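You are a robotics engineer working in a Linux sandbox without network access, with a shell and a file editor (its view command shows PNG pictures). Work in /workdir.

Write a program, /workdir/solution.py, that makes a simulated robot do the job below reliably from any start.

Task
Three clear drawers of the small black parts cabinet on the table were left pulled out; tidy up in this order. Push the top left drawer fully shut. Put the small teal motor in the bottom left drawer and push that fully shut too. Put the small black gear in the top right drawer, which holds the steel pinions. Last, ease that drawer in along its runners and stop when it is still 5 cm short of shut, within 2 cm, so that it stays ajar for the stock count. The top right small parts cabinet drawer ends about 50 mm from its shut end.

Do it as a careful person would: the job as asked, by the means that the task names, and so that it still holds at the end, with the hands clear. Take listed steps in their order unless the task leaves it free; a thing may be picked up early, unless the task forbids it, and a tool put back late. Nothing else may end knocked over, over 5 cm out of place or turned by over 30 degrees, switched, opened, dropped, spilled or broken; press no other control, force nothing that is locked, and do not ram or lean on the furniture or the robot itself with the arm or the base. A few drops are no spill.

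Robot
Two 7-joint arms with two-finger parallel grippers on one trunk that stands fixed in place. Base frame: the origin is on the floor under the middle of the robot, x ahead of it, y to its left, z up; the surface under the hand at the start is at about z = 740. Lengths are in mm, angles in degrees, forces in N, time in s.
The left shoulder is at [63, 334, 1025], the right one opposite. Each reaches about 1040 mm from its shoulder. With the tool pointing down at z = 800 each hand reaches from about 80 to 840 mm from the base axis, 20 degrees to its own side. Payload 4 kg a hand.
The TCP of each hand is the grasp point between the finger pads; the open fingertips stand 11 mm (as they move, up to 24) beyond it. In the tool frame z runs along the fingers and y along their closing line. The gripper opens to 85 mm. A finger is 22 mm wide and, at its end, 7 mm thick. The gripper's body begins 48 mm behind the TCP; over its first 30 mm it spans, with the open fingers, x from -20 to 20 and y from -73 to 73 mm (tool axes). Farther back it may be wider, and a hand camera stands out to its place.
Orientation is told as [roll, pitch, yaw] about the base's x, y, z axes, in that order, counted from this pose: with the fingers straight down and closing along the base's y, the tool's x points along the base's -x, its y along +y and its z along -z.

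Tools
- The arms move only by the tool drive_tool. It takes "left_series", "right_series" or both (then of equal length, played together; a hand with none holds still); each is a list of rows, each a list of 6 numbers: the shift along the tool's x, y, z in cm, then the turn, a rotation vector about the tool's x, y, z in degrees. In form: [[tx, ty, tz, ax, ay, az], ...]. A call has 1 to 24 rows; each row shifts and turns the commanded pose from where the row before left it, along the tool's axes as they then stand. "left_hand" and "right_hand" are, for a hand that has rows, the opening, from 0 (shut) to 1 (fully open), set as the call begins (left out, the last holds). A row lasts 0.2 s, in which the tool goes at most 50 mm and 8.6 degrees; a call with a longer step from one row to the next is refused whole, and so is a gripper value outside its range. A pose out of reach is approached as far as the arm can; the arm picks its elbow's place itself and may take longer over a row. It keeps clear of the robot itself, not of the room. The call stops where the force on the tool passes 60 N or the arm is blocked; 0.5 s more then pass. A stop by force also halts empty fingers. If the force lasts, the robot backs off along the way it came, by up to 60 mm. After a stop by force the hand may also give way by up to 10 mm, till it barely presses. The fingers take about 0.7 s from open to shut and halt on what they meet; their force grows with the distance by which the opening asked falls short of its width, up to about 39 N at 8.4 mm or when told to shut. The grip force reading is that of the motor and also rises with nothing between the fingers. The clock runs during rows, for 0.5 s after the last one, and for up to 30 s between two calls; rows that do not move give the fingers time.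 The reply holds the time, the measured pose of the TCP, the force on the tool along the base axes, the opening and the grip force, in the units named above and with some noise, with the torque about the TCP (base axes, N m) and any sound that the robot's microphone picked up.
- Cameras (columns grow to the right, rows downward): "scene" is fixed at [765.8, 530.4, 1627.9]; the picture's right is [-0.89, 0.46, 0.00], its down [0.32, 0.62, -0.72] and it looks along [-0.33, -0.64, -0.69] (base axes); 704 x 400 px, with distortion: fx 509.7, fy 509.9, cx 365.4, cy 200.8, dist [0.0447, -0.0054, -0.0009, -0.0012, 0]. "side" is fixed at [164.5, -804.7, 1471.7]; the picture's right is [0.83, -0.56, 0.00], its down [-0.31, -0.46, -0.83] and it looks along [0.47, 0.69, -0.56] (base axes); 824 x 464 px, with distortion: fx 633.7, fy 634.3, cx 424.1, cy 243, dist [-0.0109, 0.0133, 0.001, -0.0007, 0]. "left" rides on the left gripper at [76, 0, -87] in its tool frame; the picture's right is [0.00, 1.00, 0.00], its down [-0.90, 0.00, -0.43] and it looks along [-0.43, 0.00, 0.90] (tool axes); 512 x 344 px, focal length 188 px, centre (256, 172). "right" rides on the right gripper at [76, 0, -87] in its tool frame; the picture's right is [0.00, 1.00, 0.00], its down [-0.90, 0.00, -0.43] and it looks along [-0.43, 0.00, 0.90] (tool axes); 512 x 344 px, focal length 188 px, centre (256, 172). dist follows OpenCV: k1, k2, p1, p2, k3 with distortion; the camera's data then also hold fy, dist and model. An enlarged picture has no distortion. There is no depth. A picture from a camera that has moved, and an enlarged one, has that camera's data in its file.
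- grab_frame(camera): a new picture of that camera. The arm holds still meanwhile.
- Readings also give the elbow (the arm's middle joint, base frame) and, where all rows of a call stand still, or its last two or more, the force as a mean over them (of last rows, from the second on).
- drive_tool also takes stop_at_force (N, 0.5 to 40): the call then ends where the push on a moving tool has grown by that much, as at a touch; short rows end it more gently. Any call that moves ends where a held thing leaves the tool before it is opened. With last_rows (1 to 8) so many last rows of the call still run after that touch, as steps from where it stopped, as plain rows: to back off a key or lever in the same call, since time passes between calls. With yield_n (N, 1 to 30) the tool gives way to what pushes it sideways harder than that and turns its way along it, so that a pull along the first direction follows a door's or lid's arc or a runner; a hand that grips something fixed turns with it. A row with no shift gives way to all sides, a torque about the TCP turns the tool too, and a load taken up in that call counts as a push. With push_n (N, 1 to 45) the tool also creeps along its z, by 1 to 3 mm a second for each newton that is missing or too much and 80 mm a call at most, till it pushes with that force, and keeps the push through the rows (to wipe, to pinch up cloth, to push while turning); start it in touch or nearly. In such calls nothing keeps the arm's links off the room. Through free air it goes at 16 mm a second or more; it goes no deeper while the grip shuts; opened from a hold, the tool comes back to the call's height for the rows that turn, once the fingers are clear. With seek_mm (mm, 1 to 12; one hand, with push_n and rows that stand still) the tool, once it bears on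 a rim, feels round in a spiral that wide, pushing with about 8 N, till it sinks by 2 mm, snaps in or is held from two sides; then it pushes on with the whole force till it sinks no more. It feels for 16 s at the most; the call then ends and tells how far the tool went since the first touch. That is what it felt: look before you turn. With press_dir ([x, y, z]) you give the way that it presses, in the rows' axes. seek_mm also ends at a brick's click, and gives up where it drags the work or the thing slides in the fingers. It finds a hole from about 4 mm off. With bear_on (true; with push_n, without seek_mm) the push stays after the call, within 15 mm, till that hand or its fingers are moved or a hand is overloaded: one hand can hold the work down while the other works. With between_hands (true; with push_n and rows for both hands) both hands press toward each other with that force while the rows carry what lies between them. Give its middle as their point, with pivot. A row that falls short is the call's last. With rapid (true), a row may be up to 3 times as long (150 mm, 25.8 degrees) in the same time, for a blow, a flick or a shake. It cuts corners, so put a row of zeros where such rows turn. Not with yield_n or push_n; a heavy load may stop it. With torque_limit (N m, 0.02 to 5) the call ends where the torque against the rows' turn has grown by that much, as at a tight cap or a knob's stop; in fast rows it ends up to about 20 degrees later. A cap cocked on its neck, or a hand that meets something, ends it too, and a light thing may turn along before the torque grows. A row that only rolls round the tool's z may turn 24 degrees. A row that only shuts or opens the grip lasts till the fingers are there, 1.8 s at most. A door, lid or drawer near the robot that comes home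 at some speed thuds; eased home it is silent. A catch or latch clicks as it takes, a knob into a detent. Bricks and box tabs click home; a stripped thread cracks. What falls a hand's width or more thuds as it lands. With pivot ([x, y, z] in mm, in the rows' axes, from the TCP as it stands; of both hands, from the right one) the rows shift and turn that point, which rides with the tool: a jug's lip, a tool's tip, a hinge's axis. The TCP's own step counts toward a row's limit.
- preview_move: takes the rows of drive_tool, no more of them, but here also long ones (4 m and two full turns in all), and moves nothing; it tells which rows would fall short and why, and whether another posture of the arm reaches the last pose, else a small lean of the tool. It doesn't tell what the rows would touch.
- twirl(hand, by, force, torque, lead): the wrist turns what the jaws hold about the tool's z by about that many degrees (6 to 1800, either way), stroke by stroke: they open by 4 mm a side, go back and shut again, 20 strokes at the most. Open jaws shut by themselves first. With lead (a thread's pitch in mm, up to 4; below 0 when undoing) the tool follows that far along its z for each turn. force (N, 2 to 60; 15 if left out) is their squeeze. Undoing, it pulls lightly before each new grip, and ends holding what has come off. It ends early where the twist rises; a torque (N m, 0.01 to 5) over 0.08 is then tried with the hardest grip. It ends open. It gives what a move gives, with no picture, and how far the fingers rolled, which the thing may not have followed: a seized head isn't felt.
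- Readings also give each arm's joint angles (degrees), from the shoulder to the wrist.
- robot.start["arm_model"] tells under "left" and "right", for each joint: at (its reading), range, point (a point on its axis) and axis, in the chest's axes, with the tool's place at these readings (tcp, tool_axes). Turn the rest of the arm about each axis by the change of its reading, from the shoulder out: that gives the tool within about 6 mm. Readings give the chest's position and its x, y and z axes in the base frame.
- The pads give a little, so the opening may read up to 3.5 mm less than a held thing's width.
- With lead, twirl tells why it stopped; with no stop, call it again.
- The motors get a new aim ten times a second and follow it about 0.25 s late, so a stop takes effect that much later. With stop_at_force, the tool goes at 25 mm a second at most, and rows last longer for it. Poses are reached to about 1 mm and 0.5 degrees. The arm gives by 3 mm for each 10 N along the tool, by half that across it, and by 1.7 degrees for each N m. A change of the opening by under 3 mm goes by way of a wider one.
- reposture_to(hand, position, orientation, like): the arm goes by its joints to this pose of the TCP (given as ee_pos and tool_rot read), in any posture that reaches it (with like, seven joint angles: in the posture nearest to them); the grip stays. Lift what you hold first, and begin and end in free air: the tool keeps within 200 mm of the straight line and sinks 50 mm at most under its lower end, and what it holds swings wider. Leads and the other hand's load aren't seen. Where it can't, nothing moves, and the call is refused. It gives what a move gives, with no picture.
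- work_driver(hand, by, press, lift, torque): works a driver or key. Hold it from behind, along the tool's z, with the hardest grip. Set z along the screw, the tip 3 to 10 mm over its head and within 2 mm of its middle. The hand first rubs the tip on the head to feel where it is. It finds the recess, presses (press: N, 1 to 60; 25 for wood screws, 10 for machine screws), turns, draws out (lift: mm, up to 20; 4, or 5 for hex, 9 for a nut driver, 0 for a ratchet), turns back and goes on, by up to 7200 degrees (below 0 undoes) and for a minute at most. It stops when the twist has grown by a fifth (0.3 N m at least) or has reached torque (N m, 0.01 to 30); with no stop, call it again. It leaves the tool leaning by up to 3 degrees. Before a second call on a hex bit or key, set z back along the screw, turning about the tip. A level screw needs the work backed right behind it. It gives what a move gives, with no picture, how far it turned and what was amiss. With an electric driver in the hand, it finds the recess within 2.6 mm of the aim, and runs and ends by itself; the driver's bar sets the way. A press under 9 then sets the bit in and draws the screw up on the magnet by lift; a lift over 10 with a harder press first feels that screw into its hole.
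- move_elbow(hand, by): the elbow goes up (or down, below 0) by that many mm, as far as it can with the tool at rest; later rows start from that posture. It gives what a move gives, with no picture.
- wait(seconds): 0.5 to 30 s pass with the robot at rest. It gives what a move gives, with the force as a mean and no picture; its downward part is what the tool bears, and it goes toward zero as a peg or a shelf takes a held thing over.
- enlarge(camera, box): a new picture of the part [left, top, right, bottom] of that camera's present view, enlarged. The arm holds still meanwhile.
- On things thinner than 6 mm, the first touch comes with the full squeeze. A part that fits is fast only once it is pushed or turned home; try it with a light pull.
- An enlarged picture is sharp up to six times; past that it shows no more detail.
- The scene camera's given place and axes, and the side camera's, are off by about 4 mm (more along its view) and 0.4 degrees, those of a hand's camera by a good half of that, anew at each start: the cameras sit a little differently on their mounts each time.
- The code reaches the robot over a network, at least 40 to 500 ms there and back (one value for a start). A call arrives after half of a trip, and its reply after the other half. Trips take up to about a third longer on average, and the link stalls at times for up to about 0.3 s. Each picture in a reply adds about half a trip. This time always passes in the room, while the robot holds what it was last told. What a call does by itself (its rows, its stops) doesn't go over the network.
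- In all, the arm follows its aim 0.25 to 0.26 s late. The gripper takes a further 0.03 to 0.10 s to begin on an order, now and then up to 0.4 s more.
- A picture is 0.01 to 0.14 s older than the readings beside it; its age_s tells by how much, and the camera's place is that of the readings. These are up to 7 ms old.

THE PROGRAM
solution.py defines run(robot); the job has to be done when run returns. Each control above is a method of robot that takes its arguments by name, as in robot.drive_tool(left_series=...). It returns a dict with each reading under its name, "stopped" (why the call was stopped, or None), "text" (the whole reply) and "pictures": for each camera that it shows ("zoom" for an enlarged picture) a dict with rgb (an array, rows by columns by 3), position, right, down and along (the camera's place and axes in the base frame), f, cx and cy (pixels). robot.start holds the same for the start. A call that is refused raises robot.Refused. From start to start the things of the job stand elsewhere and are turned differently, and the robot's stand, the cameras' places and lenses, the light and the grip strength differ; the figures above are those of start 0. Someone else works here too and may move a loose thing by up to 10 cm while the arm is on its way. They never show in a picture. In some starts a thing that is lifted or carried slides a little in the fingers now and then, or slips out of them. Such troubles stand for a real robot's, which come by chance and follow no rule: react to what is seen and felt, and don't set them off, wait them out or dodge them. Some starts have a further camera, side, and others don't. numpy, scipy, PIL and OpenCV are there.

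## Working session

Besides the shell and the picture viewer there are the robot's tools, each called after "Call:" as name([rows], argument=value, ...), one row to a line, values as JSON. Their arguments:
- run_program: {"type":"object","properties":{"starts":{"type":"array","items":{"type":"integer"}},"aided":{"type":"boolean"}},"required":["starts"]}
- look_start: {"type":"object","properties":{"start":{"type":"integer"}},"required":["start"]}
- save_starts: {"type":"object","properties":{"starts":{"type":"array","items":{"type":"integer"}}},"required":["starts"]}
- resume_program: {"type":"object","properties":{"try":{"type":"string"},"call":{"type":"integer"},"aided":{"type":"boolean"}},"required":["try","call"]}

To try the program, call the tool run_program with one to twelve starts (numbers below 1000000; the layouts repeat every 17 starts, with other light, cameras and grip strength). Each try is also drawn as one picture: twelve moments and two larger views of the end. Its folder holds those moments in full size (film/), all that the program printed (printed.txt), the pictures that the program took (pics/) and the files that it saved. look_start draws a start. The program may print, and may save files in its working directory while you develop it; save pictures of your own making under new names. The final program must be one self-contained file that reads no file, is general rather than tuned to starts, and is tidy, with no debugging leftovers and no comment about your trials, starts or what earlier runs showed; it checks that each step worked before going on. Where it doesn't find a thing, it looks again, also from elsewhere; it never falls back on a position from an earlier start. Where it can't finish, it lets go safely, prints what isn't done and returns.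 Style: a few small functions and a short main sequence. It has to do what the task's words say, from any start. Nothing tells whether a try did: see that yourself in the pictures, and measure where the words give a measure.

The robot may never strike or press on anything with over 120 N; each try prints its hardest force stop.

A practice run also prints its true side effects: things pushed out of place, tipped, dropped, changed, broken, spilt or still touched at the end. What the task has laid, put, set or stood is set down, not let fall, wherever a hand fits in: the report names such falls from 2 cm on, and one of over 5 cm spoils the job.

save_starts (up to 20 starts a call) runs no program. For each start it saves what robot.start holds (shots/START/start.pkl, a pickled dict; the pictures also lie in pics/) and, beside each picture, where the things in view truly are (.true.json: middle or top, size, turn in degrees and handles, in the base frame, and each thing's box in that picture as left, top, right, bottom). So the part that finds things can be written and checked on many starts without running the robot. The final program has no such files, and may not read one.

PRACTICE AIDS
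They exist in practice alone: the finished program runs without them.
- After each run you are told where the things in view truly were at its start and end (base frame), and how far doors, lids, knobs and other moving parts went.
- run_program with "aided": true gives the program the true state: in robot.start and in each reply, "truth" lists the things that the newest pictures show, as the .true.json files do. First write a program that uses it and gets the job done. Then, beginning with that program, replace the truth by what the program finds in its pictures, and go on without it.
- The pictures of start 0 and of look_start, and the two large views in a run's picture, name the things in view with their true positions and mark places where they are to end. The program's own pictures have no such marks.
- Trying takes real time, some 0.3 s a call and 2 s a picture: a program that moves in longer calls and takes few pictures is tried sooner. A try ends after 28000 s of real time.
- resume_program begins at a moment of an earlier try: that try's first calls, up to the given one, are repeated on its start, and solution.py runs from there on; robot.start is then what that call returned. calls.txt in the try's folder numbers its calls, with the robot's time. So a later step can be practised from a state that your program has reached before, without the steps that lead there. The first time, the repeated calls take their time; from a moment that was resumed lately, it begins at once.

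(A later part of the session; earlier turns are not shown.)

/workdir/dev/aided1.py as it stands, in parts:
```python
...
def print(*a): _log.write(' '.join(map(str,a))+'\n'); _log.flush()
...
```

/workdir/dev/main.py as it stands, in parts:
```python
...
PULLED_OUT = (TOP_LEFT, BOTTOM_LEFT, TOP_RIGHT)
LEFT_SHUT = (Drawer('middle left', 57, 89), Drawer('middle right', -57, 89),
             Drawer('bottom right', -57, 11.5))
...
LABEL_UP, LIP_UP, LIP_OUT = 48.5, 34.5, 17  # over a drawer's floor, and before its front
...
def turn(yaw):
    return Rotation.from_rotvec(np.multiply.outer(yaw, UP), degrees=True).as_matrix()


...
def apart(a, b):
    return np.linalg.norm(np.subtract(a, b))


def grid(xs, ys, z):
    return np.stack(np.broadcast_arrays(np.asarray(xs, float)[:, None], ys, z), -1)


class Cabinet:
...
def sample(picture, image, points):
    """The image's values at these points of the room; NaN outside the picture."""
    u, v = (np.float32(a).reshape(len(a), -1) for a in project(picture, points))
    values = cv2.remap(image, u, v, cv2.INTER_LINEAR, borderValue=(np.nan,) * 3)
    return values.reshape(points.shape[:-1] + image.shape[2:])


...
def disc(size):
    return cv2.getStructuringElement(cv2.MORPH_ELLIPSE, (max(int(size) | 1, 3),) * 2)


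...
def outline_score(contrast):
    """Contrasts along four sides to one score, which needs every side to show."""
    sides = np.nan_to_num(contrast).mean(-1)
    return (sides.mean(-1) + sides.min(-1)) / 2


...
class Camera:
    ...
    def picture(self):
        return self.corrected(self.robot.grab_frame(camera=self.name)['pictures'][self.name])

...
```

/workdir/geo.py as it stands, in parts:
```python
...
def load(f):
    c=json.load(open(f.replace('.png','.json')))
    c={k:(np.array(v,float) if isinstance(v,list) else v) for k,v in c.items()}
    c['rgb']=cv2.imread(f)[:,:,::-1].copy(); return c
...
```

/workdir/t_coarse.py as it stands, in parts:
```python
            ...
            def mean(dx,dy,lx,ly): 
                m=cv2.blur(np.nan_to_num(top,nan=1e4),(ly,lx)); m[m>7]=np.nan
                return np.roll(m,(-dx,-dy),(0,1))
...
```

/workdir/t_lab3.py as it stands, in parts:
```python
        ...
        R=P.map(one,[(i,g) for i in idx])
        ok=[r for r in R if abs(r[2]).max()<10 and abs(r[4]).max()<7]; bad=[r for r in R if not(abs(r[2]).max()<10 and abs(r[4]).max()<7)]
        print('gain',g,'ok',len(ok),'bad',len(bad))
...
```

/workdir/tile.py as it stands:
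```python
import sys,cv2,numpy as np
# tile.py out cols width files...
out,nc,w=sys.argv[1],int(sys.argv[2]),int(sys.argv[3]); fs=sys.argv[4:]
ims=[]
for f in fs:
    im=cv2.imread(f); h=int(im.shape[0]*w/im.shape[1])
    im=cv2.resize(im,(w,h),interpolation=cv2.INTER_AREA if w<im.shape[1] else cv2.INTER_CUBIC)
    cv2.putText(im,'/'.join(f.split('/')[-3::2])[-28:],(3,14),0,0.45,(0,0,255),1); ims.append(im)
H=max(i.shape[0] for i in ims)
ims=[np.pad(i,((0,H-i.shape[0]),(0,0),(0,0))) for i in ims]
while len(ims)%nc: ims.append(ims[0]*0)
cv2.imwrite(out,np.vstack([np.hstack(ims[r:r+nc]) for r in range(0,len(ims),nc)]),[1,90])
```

View /workdir/v/a.jpg

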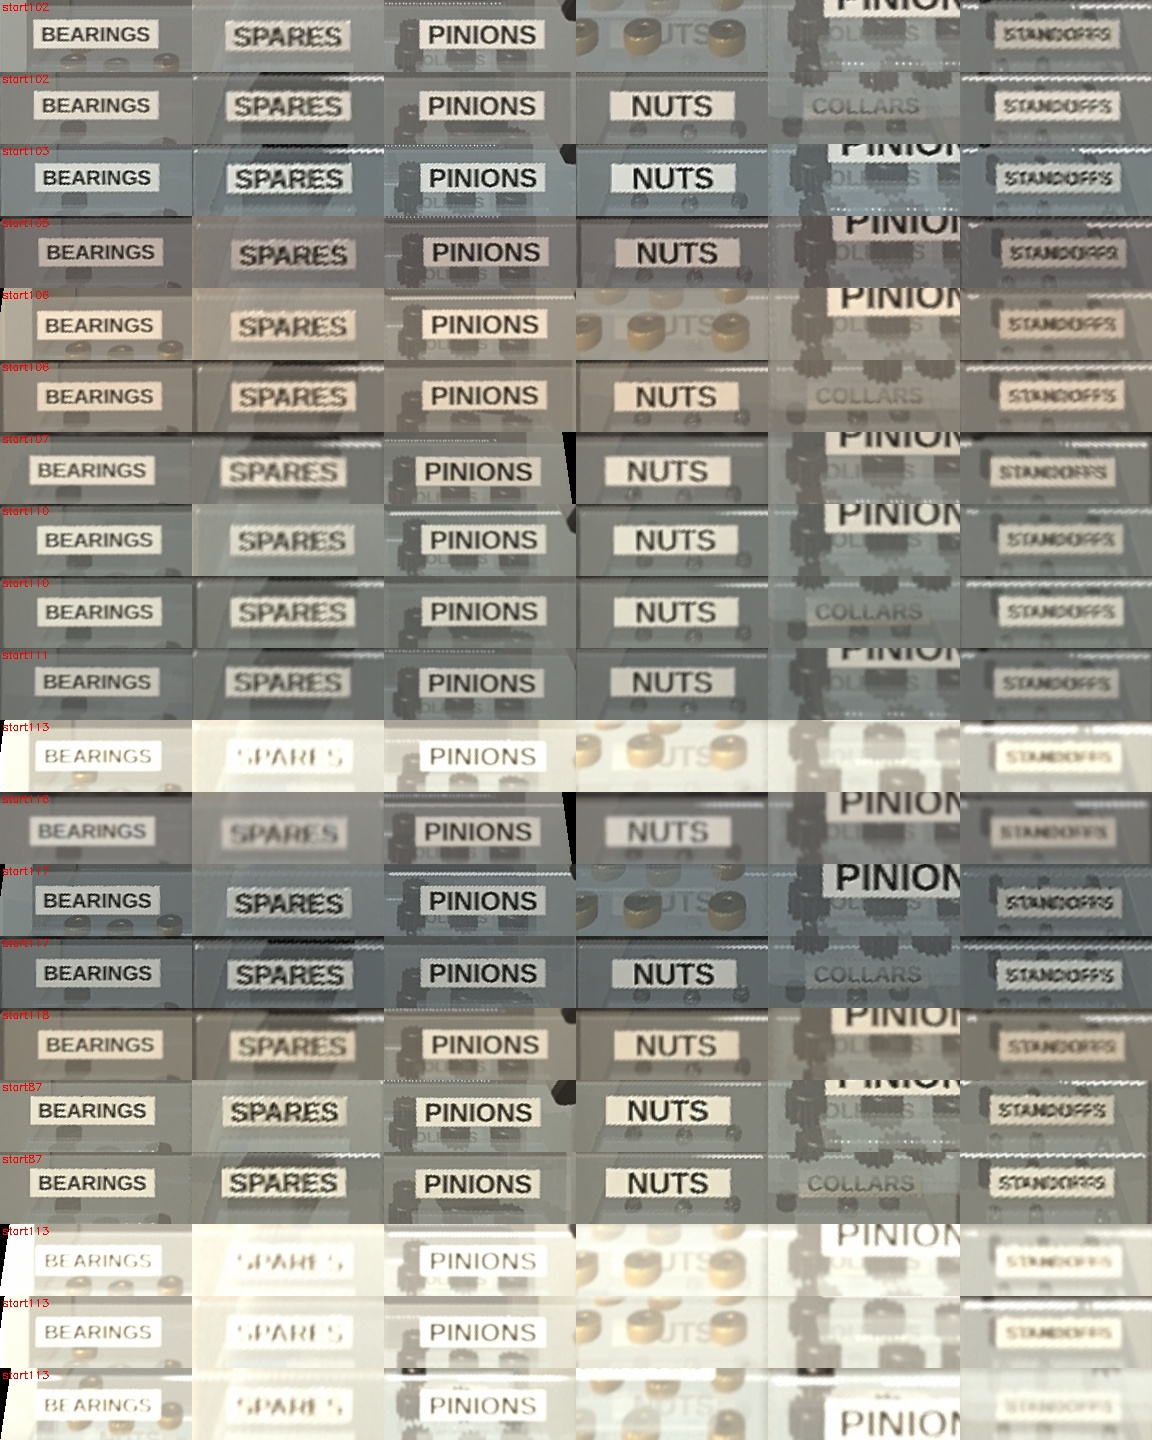

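```bash
cd /workdir && cat > t_exp.py <<'EOF'
import glob, cv2, numpy as np, os
rows=[]
for d in sorted(glob.glob('runs/0*_start*')):
    r=[]
    for c in ('left','right','scene'):
        f=sorted(glob.glob(f'{d}/pics/0[01]*_{c}.png'))
        if len(f)<2: break
        im=cv2.imread(f[-1] if c=='scene' else f[2] if len(f)>2 else f[1]).mean(2); r.append((int(np.percentile(im,50)),int(np.percentile(im,90))))
    if len(r)==3: print(d[5:],r)
EOF
python3 t_exp.py; python3 tile.py v/a.jpg 3 420 runs/022_start113/pics/{000_right,008_right,013_right,026_right,007_left,014_scene}.png
```

```text
017_start85 [(147, 200), (146, 206), (157, 212)]
017_start86 [(117, 182), (114, 190), (124, 157)]
017_start87 [(135, 202), (106, 180), (109, 202)]
017_start88 [(147, 208), (132, 201), (153, 203)]
017_start93 [(169, 232), (213, 249), (161, 233)]
017_start98 [(135, 187), (112, 174), (124, 182)]
018_start85 [(147, 200), (146, 206), (157, 212)]
018_start87 [(135, 202), (106, 180), (109, 202)]
018_start88 [(147, 208), (131, 201), (153, 203)]
018_start93 [(169, 232), (212, 249), (161, 233)]
018_start97 [(119, 191), (100, 185), (147, 185)]
018_start98 [(134, 187), (111, 174), (124, 182)]
022_start102 [(137, 181), (134, 197), (117, 166)]
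022_start103 [(145, 217), (127, 210), (169, 205)]
022_start105 [(112, 160), (118, 181), (132, 175)]
022_start106 [(147, 203), (134, 201), (160, 197)]
022_start107 [(121, 176), (105, 182), (151, 193)]
022_start110 [(130, 182), (168, 210), (140, 183)]
022_start111 [(141, 184), (123, 161), (128, 170)]
022_start113 [(131, 189), (191, 255), (164, 200)]
022_start116 [(121, 202), (153, 235), (154, 202)]
022_start117 [(139, 191), (104, 165), (129, 208)]
022_start118 [(160, 223), (132, 187), (146, 208)]
022_start87 [(135, 202), (106, 180), (109, 202)]
```

View /workdir/v/a.jpg

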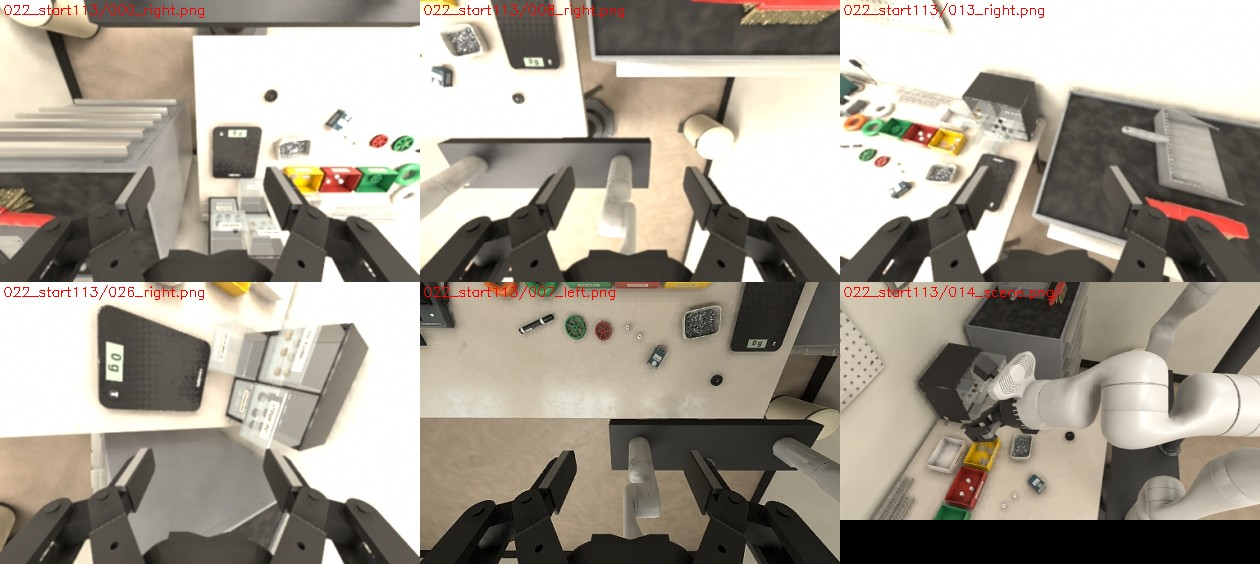

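Call:
save_starts(starts=[119,120,121,122,123,124,125,126,127,128,129,130,131,132,133,134,135,136,137,138])

```text
shots/119: start.pkl, pics/000_scene.true.json, pics/000_right.true.json, pics/000_left.true.json, pics/000_side.true.json
shots/120: start.pkl, pics/000_scene.true.json, pics/000_right.true.json, pics/000_left.true.json, pics/000_side.true.json
shots/121: start.pkl, pics/000_scene.true.json, pics/000_right.true.json, pics/000_left.true.json, pics/000_side.true.json
shots/122: start.pkl, pics/000_scene.true.json, pics/000_right.true.json, pics/000_left.true.json, pics/000_side.true.json
shots/123: start.pkl, pics/000_scene.true.json, pics/000_right.true.json, pics/000_left.true.json, pics/000_side.true.json
shots/124: start.pkl, pics/000_scene.true.json, pics/000_right.true.json, pics/000_left.true.json, pics/000_side.true.json
shots/125: start.pkl, pics/000_scene.true.json, pics/000_right.true.json, pics/000_left.true.json, pics/000_side.true.json
shots/126: start.pkl, pics/000_scene.true.json, pics/000_right.true.json, pics/000_left.true.json, pics/000_side.true.json
shots/127: start.pkl, pics/000_scene.true.json, pics/000_right.true.json, pics/000_left.true.json, pics/000_side.true.json
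shots/128: start.pkl, pics/000_scene.true.json, pics/000_right.true.json, pics/000_left.true.json, pics/000_side.true.json
shots/129: start.pkl, pics/000_scene.true.json, pics/000_right.true.json, pics/000_left.true.json, pics/000_side.true.json
shots/130: start.pkl, pics/000_scene.true.json, pics/000_right.true.json, pics/000_left.true.json, pics/000_side.true.json
shots/131: start.pkl, pics/000_scene.true.json, pics/000_right.true.json, pics/000_left.true.json, pics/000_side.true.json
shots/132: start.pkl, pics/000_scene.true.json, pics/000_right.true.json, pics/000_left.true.json, pics/000_side.true.json
shots/133: start.pkl, pics/000_scene.true.json, pics/000_right.true.json, pics/000_left.true.json, pics/000_side.true.json
shots/134: start.pkl, pics/000_scene.true.json, pics/000_right.true.json, pics/000_left.true.json, pics/000_side.true.json
shots/135: start.pkl, pics/000_scene.true.json, pics/000_right.true.json, pics/000_left.true.json, pics/000_side.true.json
shots/136: start.pkl, pics/000_scene.true.json, pics/000_right.true.json, pics/000_left.true.json, pics/000_side.true.json
shots/137: start.pkl, pics/000_scene.true.json, pics/000_right.true.json, pics/000_left.true.json, pics/000_side.true.json
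shots/138: start.pkl, pics/000_scene.true.json, pics/000_right.true.json, pics/000_left.true.json, pics/000_side.true.json
```

```bash
cd /workdir && df -h . | tail -1; du -sh runs shots
```

```text
/dev/vda        252G  3.8G   78G   5% /
2.0G	runs
157M	shots
```

```bash
cd /workdir && cat > t_exp.py <<'EOF'
import glob, cv2, numpy as np, os, json, sys
sys.path.insert(0,'dev'); import main as M
R={}
for d in glob.glob('shots/*')+glob.glob('runs/0*_start*'):
    s=int(d.split('start')[-1].split('/')[-1]); r=[]
    for c in ('left','right'):
        f=f'{d}/pics/000_{c}.png'
        if not os.path.exists(f): break
        im=np.float32(cv2.imread(f)).mean(2); p={a:np.array(b) for a,b in json.load(open(f[:-3]+'json')).items()}
        t=M.sample(p,im,M.grid(np.arange(300,700,10),np.arange(-200,300,10),740))
        r.append((int(np.median(im[325:340,215:300])), int(np.nan_to_num(np.nanpercentile(t,70))), int(im.mean())))
    if len(r)==2: R[s]=r
for s in sorted(R,key=lambda s:-max(R[s][0][1],R[s][1][1])): print(s,s%17,R[s],end=' | ')
EOF
python3 t_exp.py 2>/dev/null
```

```text
129 10 [(56, 254, 163), (47, 227, 131)] | 113 11 [(32, 164, 108), (70, 254, 164)] | 93 8 [(31, 205, 129), (33, 244, 109)] | 134 15 [(39, 215, 130), (42, 240, 138)] | 13 13 [(41, 204, 133), (45, 230, 133)] | 10 10 [(40, 189, 120), (51, 227, 139)] | 121 2 [(44, 220, 136), (43, 220, 128)] | 131 12 [(27, 172, 102), (39, 216, 120)] | 122 3 [(47, 216, 143), (45, 207, 124)] | 0 0 [(28, 167, 112), (40, 215, 122)] | 8 8 [(20, 167, 103), (30, 208, 102)] | 86 1 [(30, 180, 110), (43, 206, 119)] | 130 11 [(35, 177, 116), (44, 205, 119)] | 110 8 [(29, 195, 125), (22, 204, 89)] | 6 6 [(39, 185, 116), (44, 202, 116)] | 116 14 [(34, 141, 118), (41, 202, 131)] | 132 13 [(31, 168, 103), (37, 199, 113)] | 128 9 [(35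, 180, 110), (36, 197, 115)] | 87 2 [(27, 159, 96), (38, 196, 112)] | 88 3 [(39, 196, 130), (40, 192, 112)] | 136 0 [(37, 188, 128), (40, 193, 114)] | 102 0 [(39, 176, 116), (37, 193, 112)] | 106 4 [(41, 178, 119), (42, 191, 114)] | 85 0 [(33, 172, 111), (38, 190, 111)] | 9 9 [(27, 185, 108), (27, 189, 107)] | 119 0 [(32, 179, 122), (33, 189, 108)] | 137 1 [(31, 172, 103), (39, 188, 108)] | 12 12 [(27, 158, 96), (38, 187, 107)] | 4 4 [(24, 134, 88), (37, 186, 108)] | 118 16 [(27, 183, 120), (33, 186, 110)] | 138 2 [(34, 181, 113), (41, 184, 106)] | 135 16 [(32, 176, 120), (33, 184, 105)] | 2 2 [(28, 158, 94), (34, 183, 104)] | 15 15 [(27, 157, 97), (31, 181, 101)] | 98 13 [(33, 179, 113), (31, 168, 96)] | 103 1 [(31, 179, 107), (33, 179, 100)] | 120 1 [(36, 176, 108), (31, 155, 90)] | 107 5 [(32, 175, 109), (33, 165, 92)] | 127 8 [(21, 155, 93), (22, 171, 84)] | 97 12 [(32, 169, 102), (31, 168, 96)] | 133 14 [(29, 105, 107), (42, 168, 117)] | 105 3 [(35, 164, 111), (37, 167, 100)] | 117 15 [(31, 164, 103), (29, 159, 87)] | 111 9 [(31, 162, 107), (30, 164, 92)] | 11 11 [(31, 163, 105), (33, 163, 97)] | 123 4 [(36, 162, 107), (34, 163, 96)] | 3 3 [(32, 138, 95), (38, 162, 95)] | 124 5 [(30, 158, 116), (38, 161, 99)] | 5 5 [(35, 160, 107), (31, 149, 86)] | 126 7 [(26, 150, 96), (30, 158, 90)] | 125 6 [(27, 158, 95), (26, 158, 87)] | 16 16 [(29, 150, 95), (32, 155, 96)] | 7 7 [(27, 151, 92), (30, 154, 87)] | 1 1 [(24, 153, 92), (25, 148, 84)] | 14 14 [(31, 94, 93), (22, 125, 86)] | 
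```

```bash
cd /workdir && cat > dev/exp.py <<'EOF'
from main import *
import os
K=float(os.environ.get('K',0.35)); W=float(os.environ.get('W',1)); CLIP=float(os.environ.get('CLIP',0.5)); RAW=int(os.environ.get('RAW',1)); INK=float(os.environ.get('INK',0.25)); TOP=float(os.environ.get('TOP',270))

def brightness(picture):
    rgb = np.float32(picture['rgb'])
    return (np.log(rgb + 10) - K * np.log(TOP - rgb)).mean(2)


def label_scores(picture, image, blank, middles, yaw, band):
    def seen(image, points):
        return sample(picture, image, middles[..., None, None, :] + points @ turn(yaw).T)

    def border(grow):
        sides = [np.linspace((0, -27, s * (7 + grow)), (0, 27, s * (7 + grow)), 8) for s in (1, -1)]
        ends = [np.linspace((0, s * (31 + grow), -4), (0, s * (31 + grow), 4), 8) for s in (1, -1)]
        return np.array(sides + ends)
    edge = outline_score(np.clip(seen(blank, border(-band)) - seen(image if RAW else blank, border(band)), -CLIP, CLIP))
    if not W: return edge
    ink = cv2.blur(blank - image, (5, 5))
    text = np.nan_to_num(seen(ink, np.linspace((0, -19, 0), (0, 19, 0), 8)[None])).mean((-1, -2))
    return edge * (0.4 + 0.6 * np.minimum(text / INK, 1))


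def read_labels(picture, cabinet):
    pixels_per_mm = picture['f'] / apart(cabinet.origin, picture['position'])
    image = brightness(picture)
    blank = cv2.morphologyEx(image, cv2.MORPH_CLOSE, disc(3.5 * pixels_per_mm))
    for step, band in ((2, 2.2), (0.5, 1)):
        xs, ys, fits = np.arange(-150, 30, step), step * np.arange(-12, 13), []
        for yaw in cabinet.yaw + step * np.arange(-4, 5):
            scores = {d: label_scores(picture, image, blank, cabinet.origin + grid(
                xs, ys + d.y, d.floor + LABEL_UP) @ turn(yaw).T, yaw, band)
                for d in PULLED_OUT + LEFT_SHUT}
            front = sum(np.maximum(scores[d], 0) for d in LEFT_SHUT) * (abs(xs) <= 12 * step)[:, None]
            total = front + sum(scores[d].max(0) for d in PULLED_OUT)
            i, j = np.unravel_index(total.argmax(), total.shape)
            openings = {d: xs[i] - xs[scores[d][:, j].argmax()] for d in PULLED_OUT}
            clarity = {'front': front[i, j], **{d: scores[d][:, j].max() for d in PULLED_OUT}}
            origin = cabinet.origin + turn(yaw) @ [xs[i], ys[j], 0]
            fits.append((total[i, j], Cabinet(origin, yaw, openings), clarity))
        _, cabinet, clarity = max(fits, key=lambda fit: fit[0])
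    return cabinet, clarity
EOF
export OMP_NUM_THREADS=1 OPENBLAS_NUM_THREADS=1 MALLOC_TRIM_THRESHOLD_=1000000000 MALLOC_MMAP_THRESHOLD_=1000000000
time (for v in "W=0 RAW=0" "W=0 RAW=1" "W=1 RAW=1" "W=1 RAW=0"; do echo "== $v"; env $v python3 t_lab3.py exp "[1,3.5]" 4; done)
```

```text
== W=0 RAW=0
gain 1 ok 26 bad 0
  err x,y mean [ 2.2 -0.6] sd [2.  1.6] open sd [1.4 0.8 1.1] max [3.  3.  4.5]
  clarity min [0.29 0.21 0.06 0.11] p10 [0.39 0.43 0.21 0.17] median [0.48 0.5  0.41 0.49] lowest [0.06 0.11 0.11 0.13 0.13 0.17]
gain 3.5 ok 11 bad 15
  err x,y mean [ 3.3 -0.1] sd [2.3 1.8] open sd [1.5 1.1 1.5] max [2.5 3.  5. ]
  clarity min [0.48 0.23 0.14 0.08] p10 [0.49 0.37 0.15 0.15] median [0.57 0.42 0.38 0.44] lowest [0.08 0.14 0.15 0.17 0.17 0.23]
  BAD 017_start85/pics/026_zoom.png [-17. -20.] [ -28. -135.    8.] [0.08 0.09 0.09 0.1 ] [217. 255.]
  BAD 017_start86/pics/049_zoom.png [-0. -2.] [  -0. -123.   -0.] [0.92 0.44 0.05 0.27] [204. 255.]
  BAD 017_start93/pics/030_zoom.png [  8. -22.] [ -90. -108.   -3.] [0.17 0.11 0.09 0.07] [242. 255.]
  BAD 018_start85/pics/121_zoom.png [1. 0.] [53.  0. 36.] [0.26 0.17 0.21 0.1 ] [229. 255.]
  BAD 018_start88/pics/026_zoom.png [  5. -21.] [-100. -117.   32.] [0.22 0.13 0.1  0.09] [204. 255.]
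  BAD 018_start93/pics/031_zoom.png [11. 19.] [ -94. -110.   12.] [0.19 0.06 0.07 0.15] [236. 255.]
  BAD 022_start102/pics/026_zoom.png [ 4. -0.] [   0. -132.   -0.] [0.45 0.33 0.07 0.14] [196. 255.]
  BAD 022_start103/pics/026_zoom.png [ 4. -1.] [   1. -122.   -0.] [0.4  0.16 0.06 0.11] [204. 255.]
== W=0 RAW=1
gain 1 ok 25 bad 1
  err x,y mean [ 2.3 -0.6] sd [2.1 1.7] open sd [1.4 0.9 1.2] max [2.5 3.  4.5]
  clarity min [0.35 0.22 0.11 0.12] p10 [0.4  0.45 0.31 0.16] median [0.49 0.5  0.42 0.5 ] lowest [0.11 0.12 0.13 0.14 0.16 0.17]
  BAD 022_start113/pics/027_zoom.png [ 1. -1.] [-1. -8. -0.] [0.45 0.39 0.07 0.28] [187. 254.]
gain 3.5 ok 11 bad 15
  err x,y mean [ 3.  -0.5] sd [2.1 1.8] open sd [1.7 1.8 1.5] max [3.  5.5 5. ]
  clarity min [0.43 0.29 0.08 0.15] p10 [0.49 0.32 0.15 0.17] median [0.6  0.47 0.38 0.47] lowest [0.08 0.15 0.15 0.17 0.18 0.29]
  BAD 017_start85/pics/026_zoom.png [ 21. -16.] [   8. -128.   38.] [0.31 0.09 0.08 0.07] [217. 255.]
  BAD 017_start86/pics/049_zoom.png [-0. -2.] [  -1. -132.   -0.] [0.93 0.49 0.09 0.31] [204. 255.]
  BAD 017_start93/pics/030_zoom.png [12. 21.] [  -2. -117.   -1.] [0.23 0.07 0.11 0.18] [242. 255.]
  BAD 018_start85/pics/121_zoom.png [1. 0.] [53.  0. 36.] [0.29 0.19 0.22 0.11] [229. 255.]
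  BAD 018_start88/pics/026_zoom.png [ 21. -20.] [30. 21. 20.] [0.44 0.14 0.16 0.25] [204. 255.]
  BAD 018_start93/pics/031_zoom.png [ 1. -2.] [  30. -134.   -2.] [0.28 0.09 0.06 0.21] [236. 255.]
  BAD 022_start102/pics/026_zoom.png [ 4. -0.] [   0. -132.   -1.] [0.48 0.38 0.09 0.15] [196. 255.]
  BAD 022_start103/pics/026_zoom.png [ 16. -21.] [  13. -138.   12.] [0.42 0.2  0.14 0.29] [204. 255.]
== W=1 RAW=1
gain 1 ok 26 bad 0
  err x,y mean [ 2.1 -0.6] sd [2.  1.6] open sd [1.5 1.  1.1] max [3.  2.5 3. ]
  clarity min [0.17 0.17 0.04 0.12] p10 [0.24 0.33 0.14 0.15] median [0.44 0.46 0.39 0.39] lowest [0.04 0.07 0.09 0.12 0.13 0.14]
gain 3.5 ok 13 bad 13
  err x,y mean [ 2.5 -0.6] sd [1.5 1.5] open sd [2.  1.4 0.9] max [6.  4.  2.5]
  clarity min [0.21 0.07 0.05 0.1 ] p10 [0.43 0.29 0.09 0.15] median [0.5  0.41 0.34 0.4 ] lowest [0.05 0.07 0.08 0.15 0.15 0.15]
  BAD 017_start85/pics/026_zoom.png [ 19. -17.] [   2. -134.   18.] [0.28 0.05 0.03 0.06] [217. 255.]
  BAD 017_start86/pics/049_zoom.png [-0. -2.] [   0. -138.   -1.] [0.93 0.44 0.07 0.35] [204. 255.]
  BAD 017_start93/pics/030_zoom.png [ 10. -12.] [   6. -130.   18.] [0.2  0.08 0.03 0.08] [242. 255.]
  BAD 018_start88/pics/026_zoom.png [ 2. -1.] [   2. -136.    0.] [0.46 0.31 0.07 0.17] [204. 255.]
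  BAD 018_start93/pics/031_zoom.png [ 20. -14.] [  24. -125.   19.] [0.26 0.05 0.07 0.07] [236. 255.]
  BAD 022_start103/pics/026_zoom.png [ 4. -1.] [   1. -136.    0.] [0.47 0.37 0.09 0.14] [204. 255.]
  BAD 022_start113/pics/027_zoom.png [ 14. -24.] [ -96. -117. -127.] [0.05 0.05 0.06 0.03] [255. 255.]
  BAD 022_start113/pics/036_zoom.png [21. 23.] [ -92. -125. -136.] [0.07 0.03 0.03 0.05] [255. 255.]
== W=1 RAW=0
gain 1 ok 26 bad 0
  err x,y mean [ 2.1 -0.5] sd [2.  1.6] open sd [1.5 0.8 1.2] max [3.  2.5 4.5]
  clarity min [0.15 0.17 0.04 0.11] p10 [0.24 0.33 0.14 0.15] median [0.4  0.45 0.39 0.39] lowest [0.04 0.07 0.09 0.11 0.13 0.13]
gain 3.5 ok 15 bad 11
  err x,y mean [ 2.7 -0.5] sd [2.3 1.7] open sd [1.3 0.8 1.5] max [2.5 3.  5. ]
  clarity min [0.2  0.06 0.03 0.08] p10 [0.38 0.24 0.04 0.1 ] median [0.49 0.41 0.29 0.27] lowest [0.03 0.04 0.04 0.06 0.08 0.13]
  BAD 017_start85/pics/026_zoom.png [ 2. -0.] [ -12. -118.  -25.] [0.09 0.03 0.02 0.03] [217. 255.]
  BAD 017_start93/pics/030_zoom.png [ 15. -13.] [ 10. -43.  24.] [0.07 0.05 0.04 0.05] [242. 255.]
  BAD 018_start88/pics/026_zoom.png [ 1. -0.] [  0. -76.  -1.] [0.34 0.05 0.03 0.11] [204. 255.]
  BAD 018_start93/pics/031_zoom.png [ 23. -14.] [-104. -126.   20.] [0.11 0.03 0.02 0.09] [236. 255.]
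  BAD 022_start102/pics/026_zoom.png [ 4. -0.] [   0. -132.   -0.] [0.45 0.33 0.04 0.14] [196. 255.]
  BAD 022_start103/pics/026_zoom.png [ 4. -1.] [  2. -46.  -0.] [0.37 0.14 0.03 0.12] [204. 255.]
  BAD 022_start113/pics/027_zoom.png [  6. -25.] [-106. -121. -135.] [0.05 0.05 0.05 0.03] [255. 255.]
  BAD 022_start113/pics/036_zoom.png [21. 23.] [ -92. -100. -132.] [0.07 0.03 0.02 0.05] [255. 255.]
real	3m38.038s
user	6m42.740s
sys	0m0.673s
```

```bash
cd /workdir && sed -i 's/for step, band in ((2, 2.2), (0.5, 1)):/for step, band in ((2, 2.2), (0.5, float(os.environ.get("B",1)))):/' dev/exp.py && python3 - <<'EOF'
s=open('t_lab3.py').read()
s=s[:s.index("        ok=[r for r")]+'''        print('gain',g)
        good=[abs(r[2]).max()<10 and abs(r[3])<2.5 for r in R]
        ok=[r for r,k in zip(R,good) if k]
        print('  origin ok',len(ok),'of',len(R),'err mean',np.mean([r[2] for r in ok],0).round(1),'sd',np.std([r[2] for r in ok],0).round(1),'yaw sd',np.std([r[3] for r in ok]).round(2))
        f=lambda a:np.round(a,2).tolist()
        print('  front: true lowest',f(np.sort([r[5][0] for r in ok])[:5]),'false highest',f(np.sort([r[5][0] for r,k in zip(R,good) if not k])[::-1][:4]))
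        for j,n in enumerate(('TL','BL','TR')):
            t=[r for r in ok if abs(r[4][j])<7]; fa=[r for r,k in zip(R,good) if not k or abs(r[4][j])>=7]
            print('  ',n,'sd',np.std([r[4][j] for r in t]).round(1),'true lowest',f(np.sort([r[5][j+1] for r in t])[:6]),'false',len(fa),f(np.sort([r[5][j+1] for r in fa])[::-1][:4]))
'''
open('t_lab3.py','w').write(s)
EOF
export OMP_NUM_THREADS=1 OPENBLAS_NUM_THREADS=1 MALLOC_TRIM_THRESHOLD_=1000000000 MALLOC_MMAP_THRESHOLD_=1000000000
time (for v in "W=0 RAW=0 B=1.6" "W=1 RAW=0 B=1.6" "W=1 RAW=1 B=1.6" "W=1 RAW=0 B=1.6 K=0.6 TOP=262"; do echo "== $v"; env $v python3 t_lab3.py exp "[1,3]" 3; done)
```

```text
== W=0 RAW=0 B=1.6
gain 1
  origin ok 32 of 32 err mean [ 1.9 -0.5] sd [2.1 1.5] yaw sd 0.28
  front: true lowest [0.36000001430511475, 0.44999998807907104, 0.44999998807907104, 0.47999998927116394, 0.47999998927116394] false highest []
   TL sd 1.3 true lowest [0.23000000417232513, 0.25999999046325684, 0.4699999988079071, 0.5, 0.5, 0.5] false 0 []
   BL sd 1.0 true lowest [0.10999999940395355, 0.17000000178813934, 0.25999999046325684, 0.38999998569488525, 0.4000000059604645, 0.4000000059604645] false 0 []
   TR sd 1.0 true lowest [0.3499999940395355, 0.41999998688697815, 0.4699999988079071, 0.47999998927116394, 0.47999998927116394, 0.49000000953674316] false 0 []
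gain 3
  origin ok 28 of 32 err mean [ 1.8 -0.3] sd [2.  1.6] yaw sd 0.4
  front: true lowest [0.4099999964237213, 0.41999998688697815, 0.49000000953674316, 0.5, 0.5] false highest [0.1899999976158142, 0.1599999964237213, 0.14000000059604645, 0.12999999523162842]
   TL sd 1.2 true lowest [0.11999999731779099, 0.11999999731779099, 0.12999999523162842, 0.14000000059604645, 0.20000000298023224, 0.2199999988079071] false 5 [0.20000000298023224, 0.1599999964237213, 0.11999999731779099, 0.07000000029802322]
   BL sd 1.0 true lowest [0.07999999821186066, 0.07999999821186066, 0.23999999463558197, 0.3100000023841858, 0.3100000023841858, 0.3199999928474426] false 7 [0.12999999523162842, 0.10000000149011612, 0.10000000149011612, 0.09000000357627869]
   TR sd 1.1 true lowest [0.17000000178813934, 0.17000000178813934, 0.20000000298023224, 0.20999999344348907, 0.30000001192092896, 0.3100000023841858] false 5 [0.18000000715255737, 0.12999999523162842, 0.11999999731779099, 0.09000000357627869]
== W=1 RAW=0 B=1.6
gain 1
  origin ok 32 of 32 err mean [ 2.1 -0.5] sd [2.  1.5] yaw sd 0.29
  front: true lowest [0.18000000715255737, 0.25999999046325684, 0.25999999046325684, 0.27000001072883606, 0.30000001192092896] false highest []
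   TL sd 1.6 true lowest [0.1899999976158142, 0.20000000298023224, 0.33000001311302185, 0.3400000035762787, 0.3400000035762787, 0.3499999940395355] false 0 []
   BL sd 0.8 true lowest [0.07000000029802322, 0.11999999731779099, 0.18000000715255737, 0.2199999988079071, 0.23000000417232513, 0.23999999463558197] false 0 []
   TR sd 1.2 true lowest [0.25, 0.30000001192092896, 0.3100000023841858, 0.33000001311302185, 0.3400000035762787, 0.3400000035762787] false 0 []
gain 3
  origin ok 29 of 32 err mean [ 1.9 -0.4] sd [2.  1.6] yaw sd 0.41
  front: true lowest [0.20000000298023224, 0.25999999046325684, 0.27000001072883606, 0.3199999928474426, 0.3700000047683716] false highest [0.07999999821186066, 0.05999999865889549, 0.05999999865889549]
   TL sd 1.4 true lowest [0.09000000357627869, 0.09000000357627869, 0.12999999523162842, 0.14000000059604645, 0.14000000059604645, 0.1599999964237213] false 4 [0.03999999910593033, 0.029999999329447746, 0.029999999329447746, 0.029999999329447746]
   BL sd 0.8 true lowest [0.07999999821186066, 0.07999999821186066, 0.1899999976158142, 0.23999999463558197, 0.3100000023841858, 0.3100000023841858] false 7 [0.03999999910593033, 0.03999999910593033, 0.03999999910593033, 0.029999999329447746]
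   TR sd 1.1 true lowest [0.10000000149011612, 0.11999999731779099, 0.12999999523162842, 0.12999999523162842, 0.20000000298023224, 0.20999999344348907] false 3 [0.05000000074505806, 0.05000000074505806, 0.05000000074505806]
== W=1 RAW=1 B=1.6
gain 1
  origin ok 32 of 32 err mean [ 2.1 -0.5] sd [2.  1.6] yaw sd 0.33
  front: true lowest [0.20999999344348907, 0.25999999046325684, 0.27000001072883606, 0.27000001072883606, 0.30000001192092896] false highest []
   TL sd 1.6 true lowest [0.20999999344348907, 0.3199999928474426, 0.33000001311302185, 0.3400000035762787, 0.3400000035762787, 0.3499999940395355] false 0 []
   BL sd 1.0 true lowest [0.07000000029802322, 0.12999999523162842, 0.18000000715255737, 0.2199999988079071, 0.23000000417232513, 0.23999999463558197] false 0 []
   TR sd 1.3 true lowest [0.27000001072883606, 0.3100000023841858, 0.3100000023841858, 0.3400000035762787, 0.3400000035762787, 0.3400000035762787] false 0 []
gain 3
  origin ok 28 of 32 err mean [ 1.9 -0.4] sd [2.  1.7] yaw sd 0.39
  front: true lowest [0.27000001072883606, 0.27000001072883606, 0.33000001311302185, 0.4000000059604645, 0.47999998927116394] false highest [0.20000000298023224, 0.07999999821186066, 0.07000000029802322, 0.07000000029802322]
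   TL sd 1.6 true lowest [0.10000000149011612, 0.10000000149011612, 0.15000000596046448, 0.23999999463558197, 0.36000001430511475, 0.3700000047683716] false 4 [0.05999999865889549, 0.029999999329447746, 0.029999999329447746, 0.029999999329447746]
   BL sd 0.8 true lowest [0.15000000596046448, 0.1599999964237213, 0.2199999988079071, 0.3199999928474426, 0.33000001311302185, 0.33000001311302185] false 7 [0.09000000357627869, 0.05999999865889549, 0.05000000074505806, 0.05000000074505806]
   TR sd 1.2 true lowest [0.12999999523162842, 0.1599999964237213, 0.17000000178813934, 0.20999999344348907, 0.27000001072883606, 0.3100000023841858] false 4 [0.17000000178813934, 0.05999999865889549, 0.05999999865889549, 0.05000000074505806]
== W=1 RAW=0 B=1.6 K=0.6 TOP=262
gain 1
  origin ok 32 of 32 err mean [ 2.  -0.4] sd [1.9 1.6] yaw sd 0.36
  front: true lowest [0.2800000011920929, 0.28999999165534973, 0.28999999165534973, 0.33000001311302185, 0.3799999952316284] false highest []
   TL sd 2.0 true lowest [0.3100000023841858, 0.3499999940395355, 0.3700000047683716, 0.3700000047683716, 0.3700000047683716, 0.4000000059604645] false 0 []
   BL sd 0.8 true lowest [0.20999999344348907, 0.2800000011920929, 0.28999999165534973, 0.28999999165534973, 0.3100000023841858, 0.3199999928474426] false 0 []
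   TR sd 1.3 true lowest [0.36000001430511475, 0.3799999952316284, 0.38999998569488525, 0.4099999964237213, 0.41999998688697815, 0.41999998688697815] false 0 []
gain 3
  origin ok 29 of 32 err mean [ 2.1 -0.4] sd [2.2 1.6] yaw sd 0.41
  front: true lowest [0.41999998688697815, 0.41999998688697815, 0.41999998688697815, 0.4300000071525574, 0.5] false highest [0.07999999821186066, 0.07999999821186066, 0.07000000029802322]
   TL sd 1.5 true lowest [0.17000000178813934, 0.17000000178813934, 0.1899999976158142, 0.20999999344348907, 0.23999999463558197, 0.3100000023841858] false 4 [0.05000000074505806, 0.03999999910593033, 0.029999999329447746, 0.029999999329447746]
   BL sd 1.1 true lowest [0.03999999910593033, 0.03999999910593033, 0.03999999910593033, 0.20999999344348907, 0.20999999344348907, 0.3700000047683716] false 4 [0.05999999865889549, 0.05000000074505806, 0.05000000074505806, 0.029999999329447746]
   TR sd 1.4 true lowest [0.10999999940395355, 0.14000000059604645, 0.28999999165534973, 0.30000001192092896, 0.3100000023841858, 0.3199999928474426] false 3 [0.05999999865889549, 0.05999999865889549, 0.05000000074505806]
real	4m34.476s
user	8m54.657s
sys	0m0.630s
```

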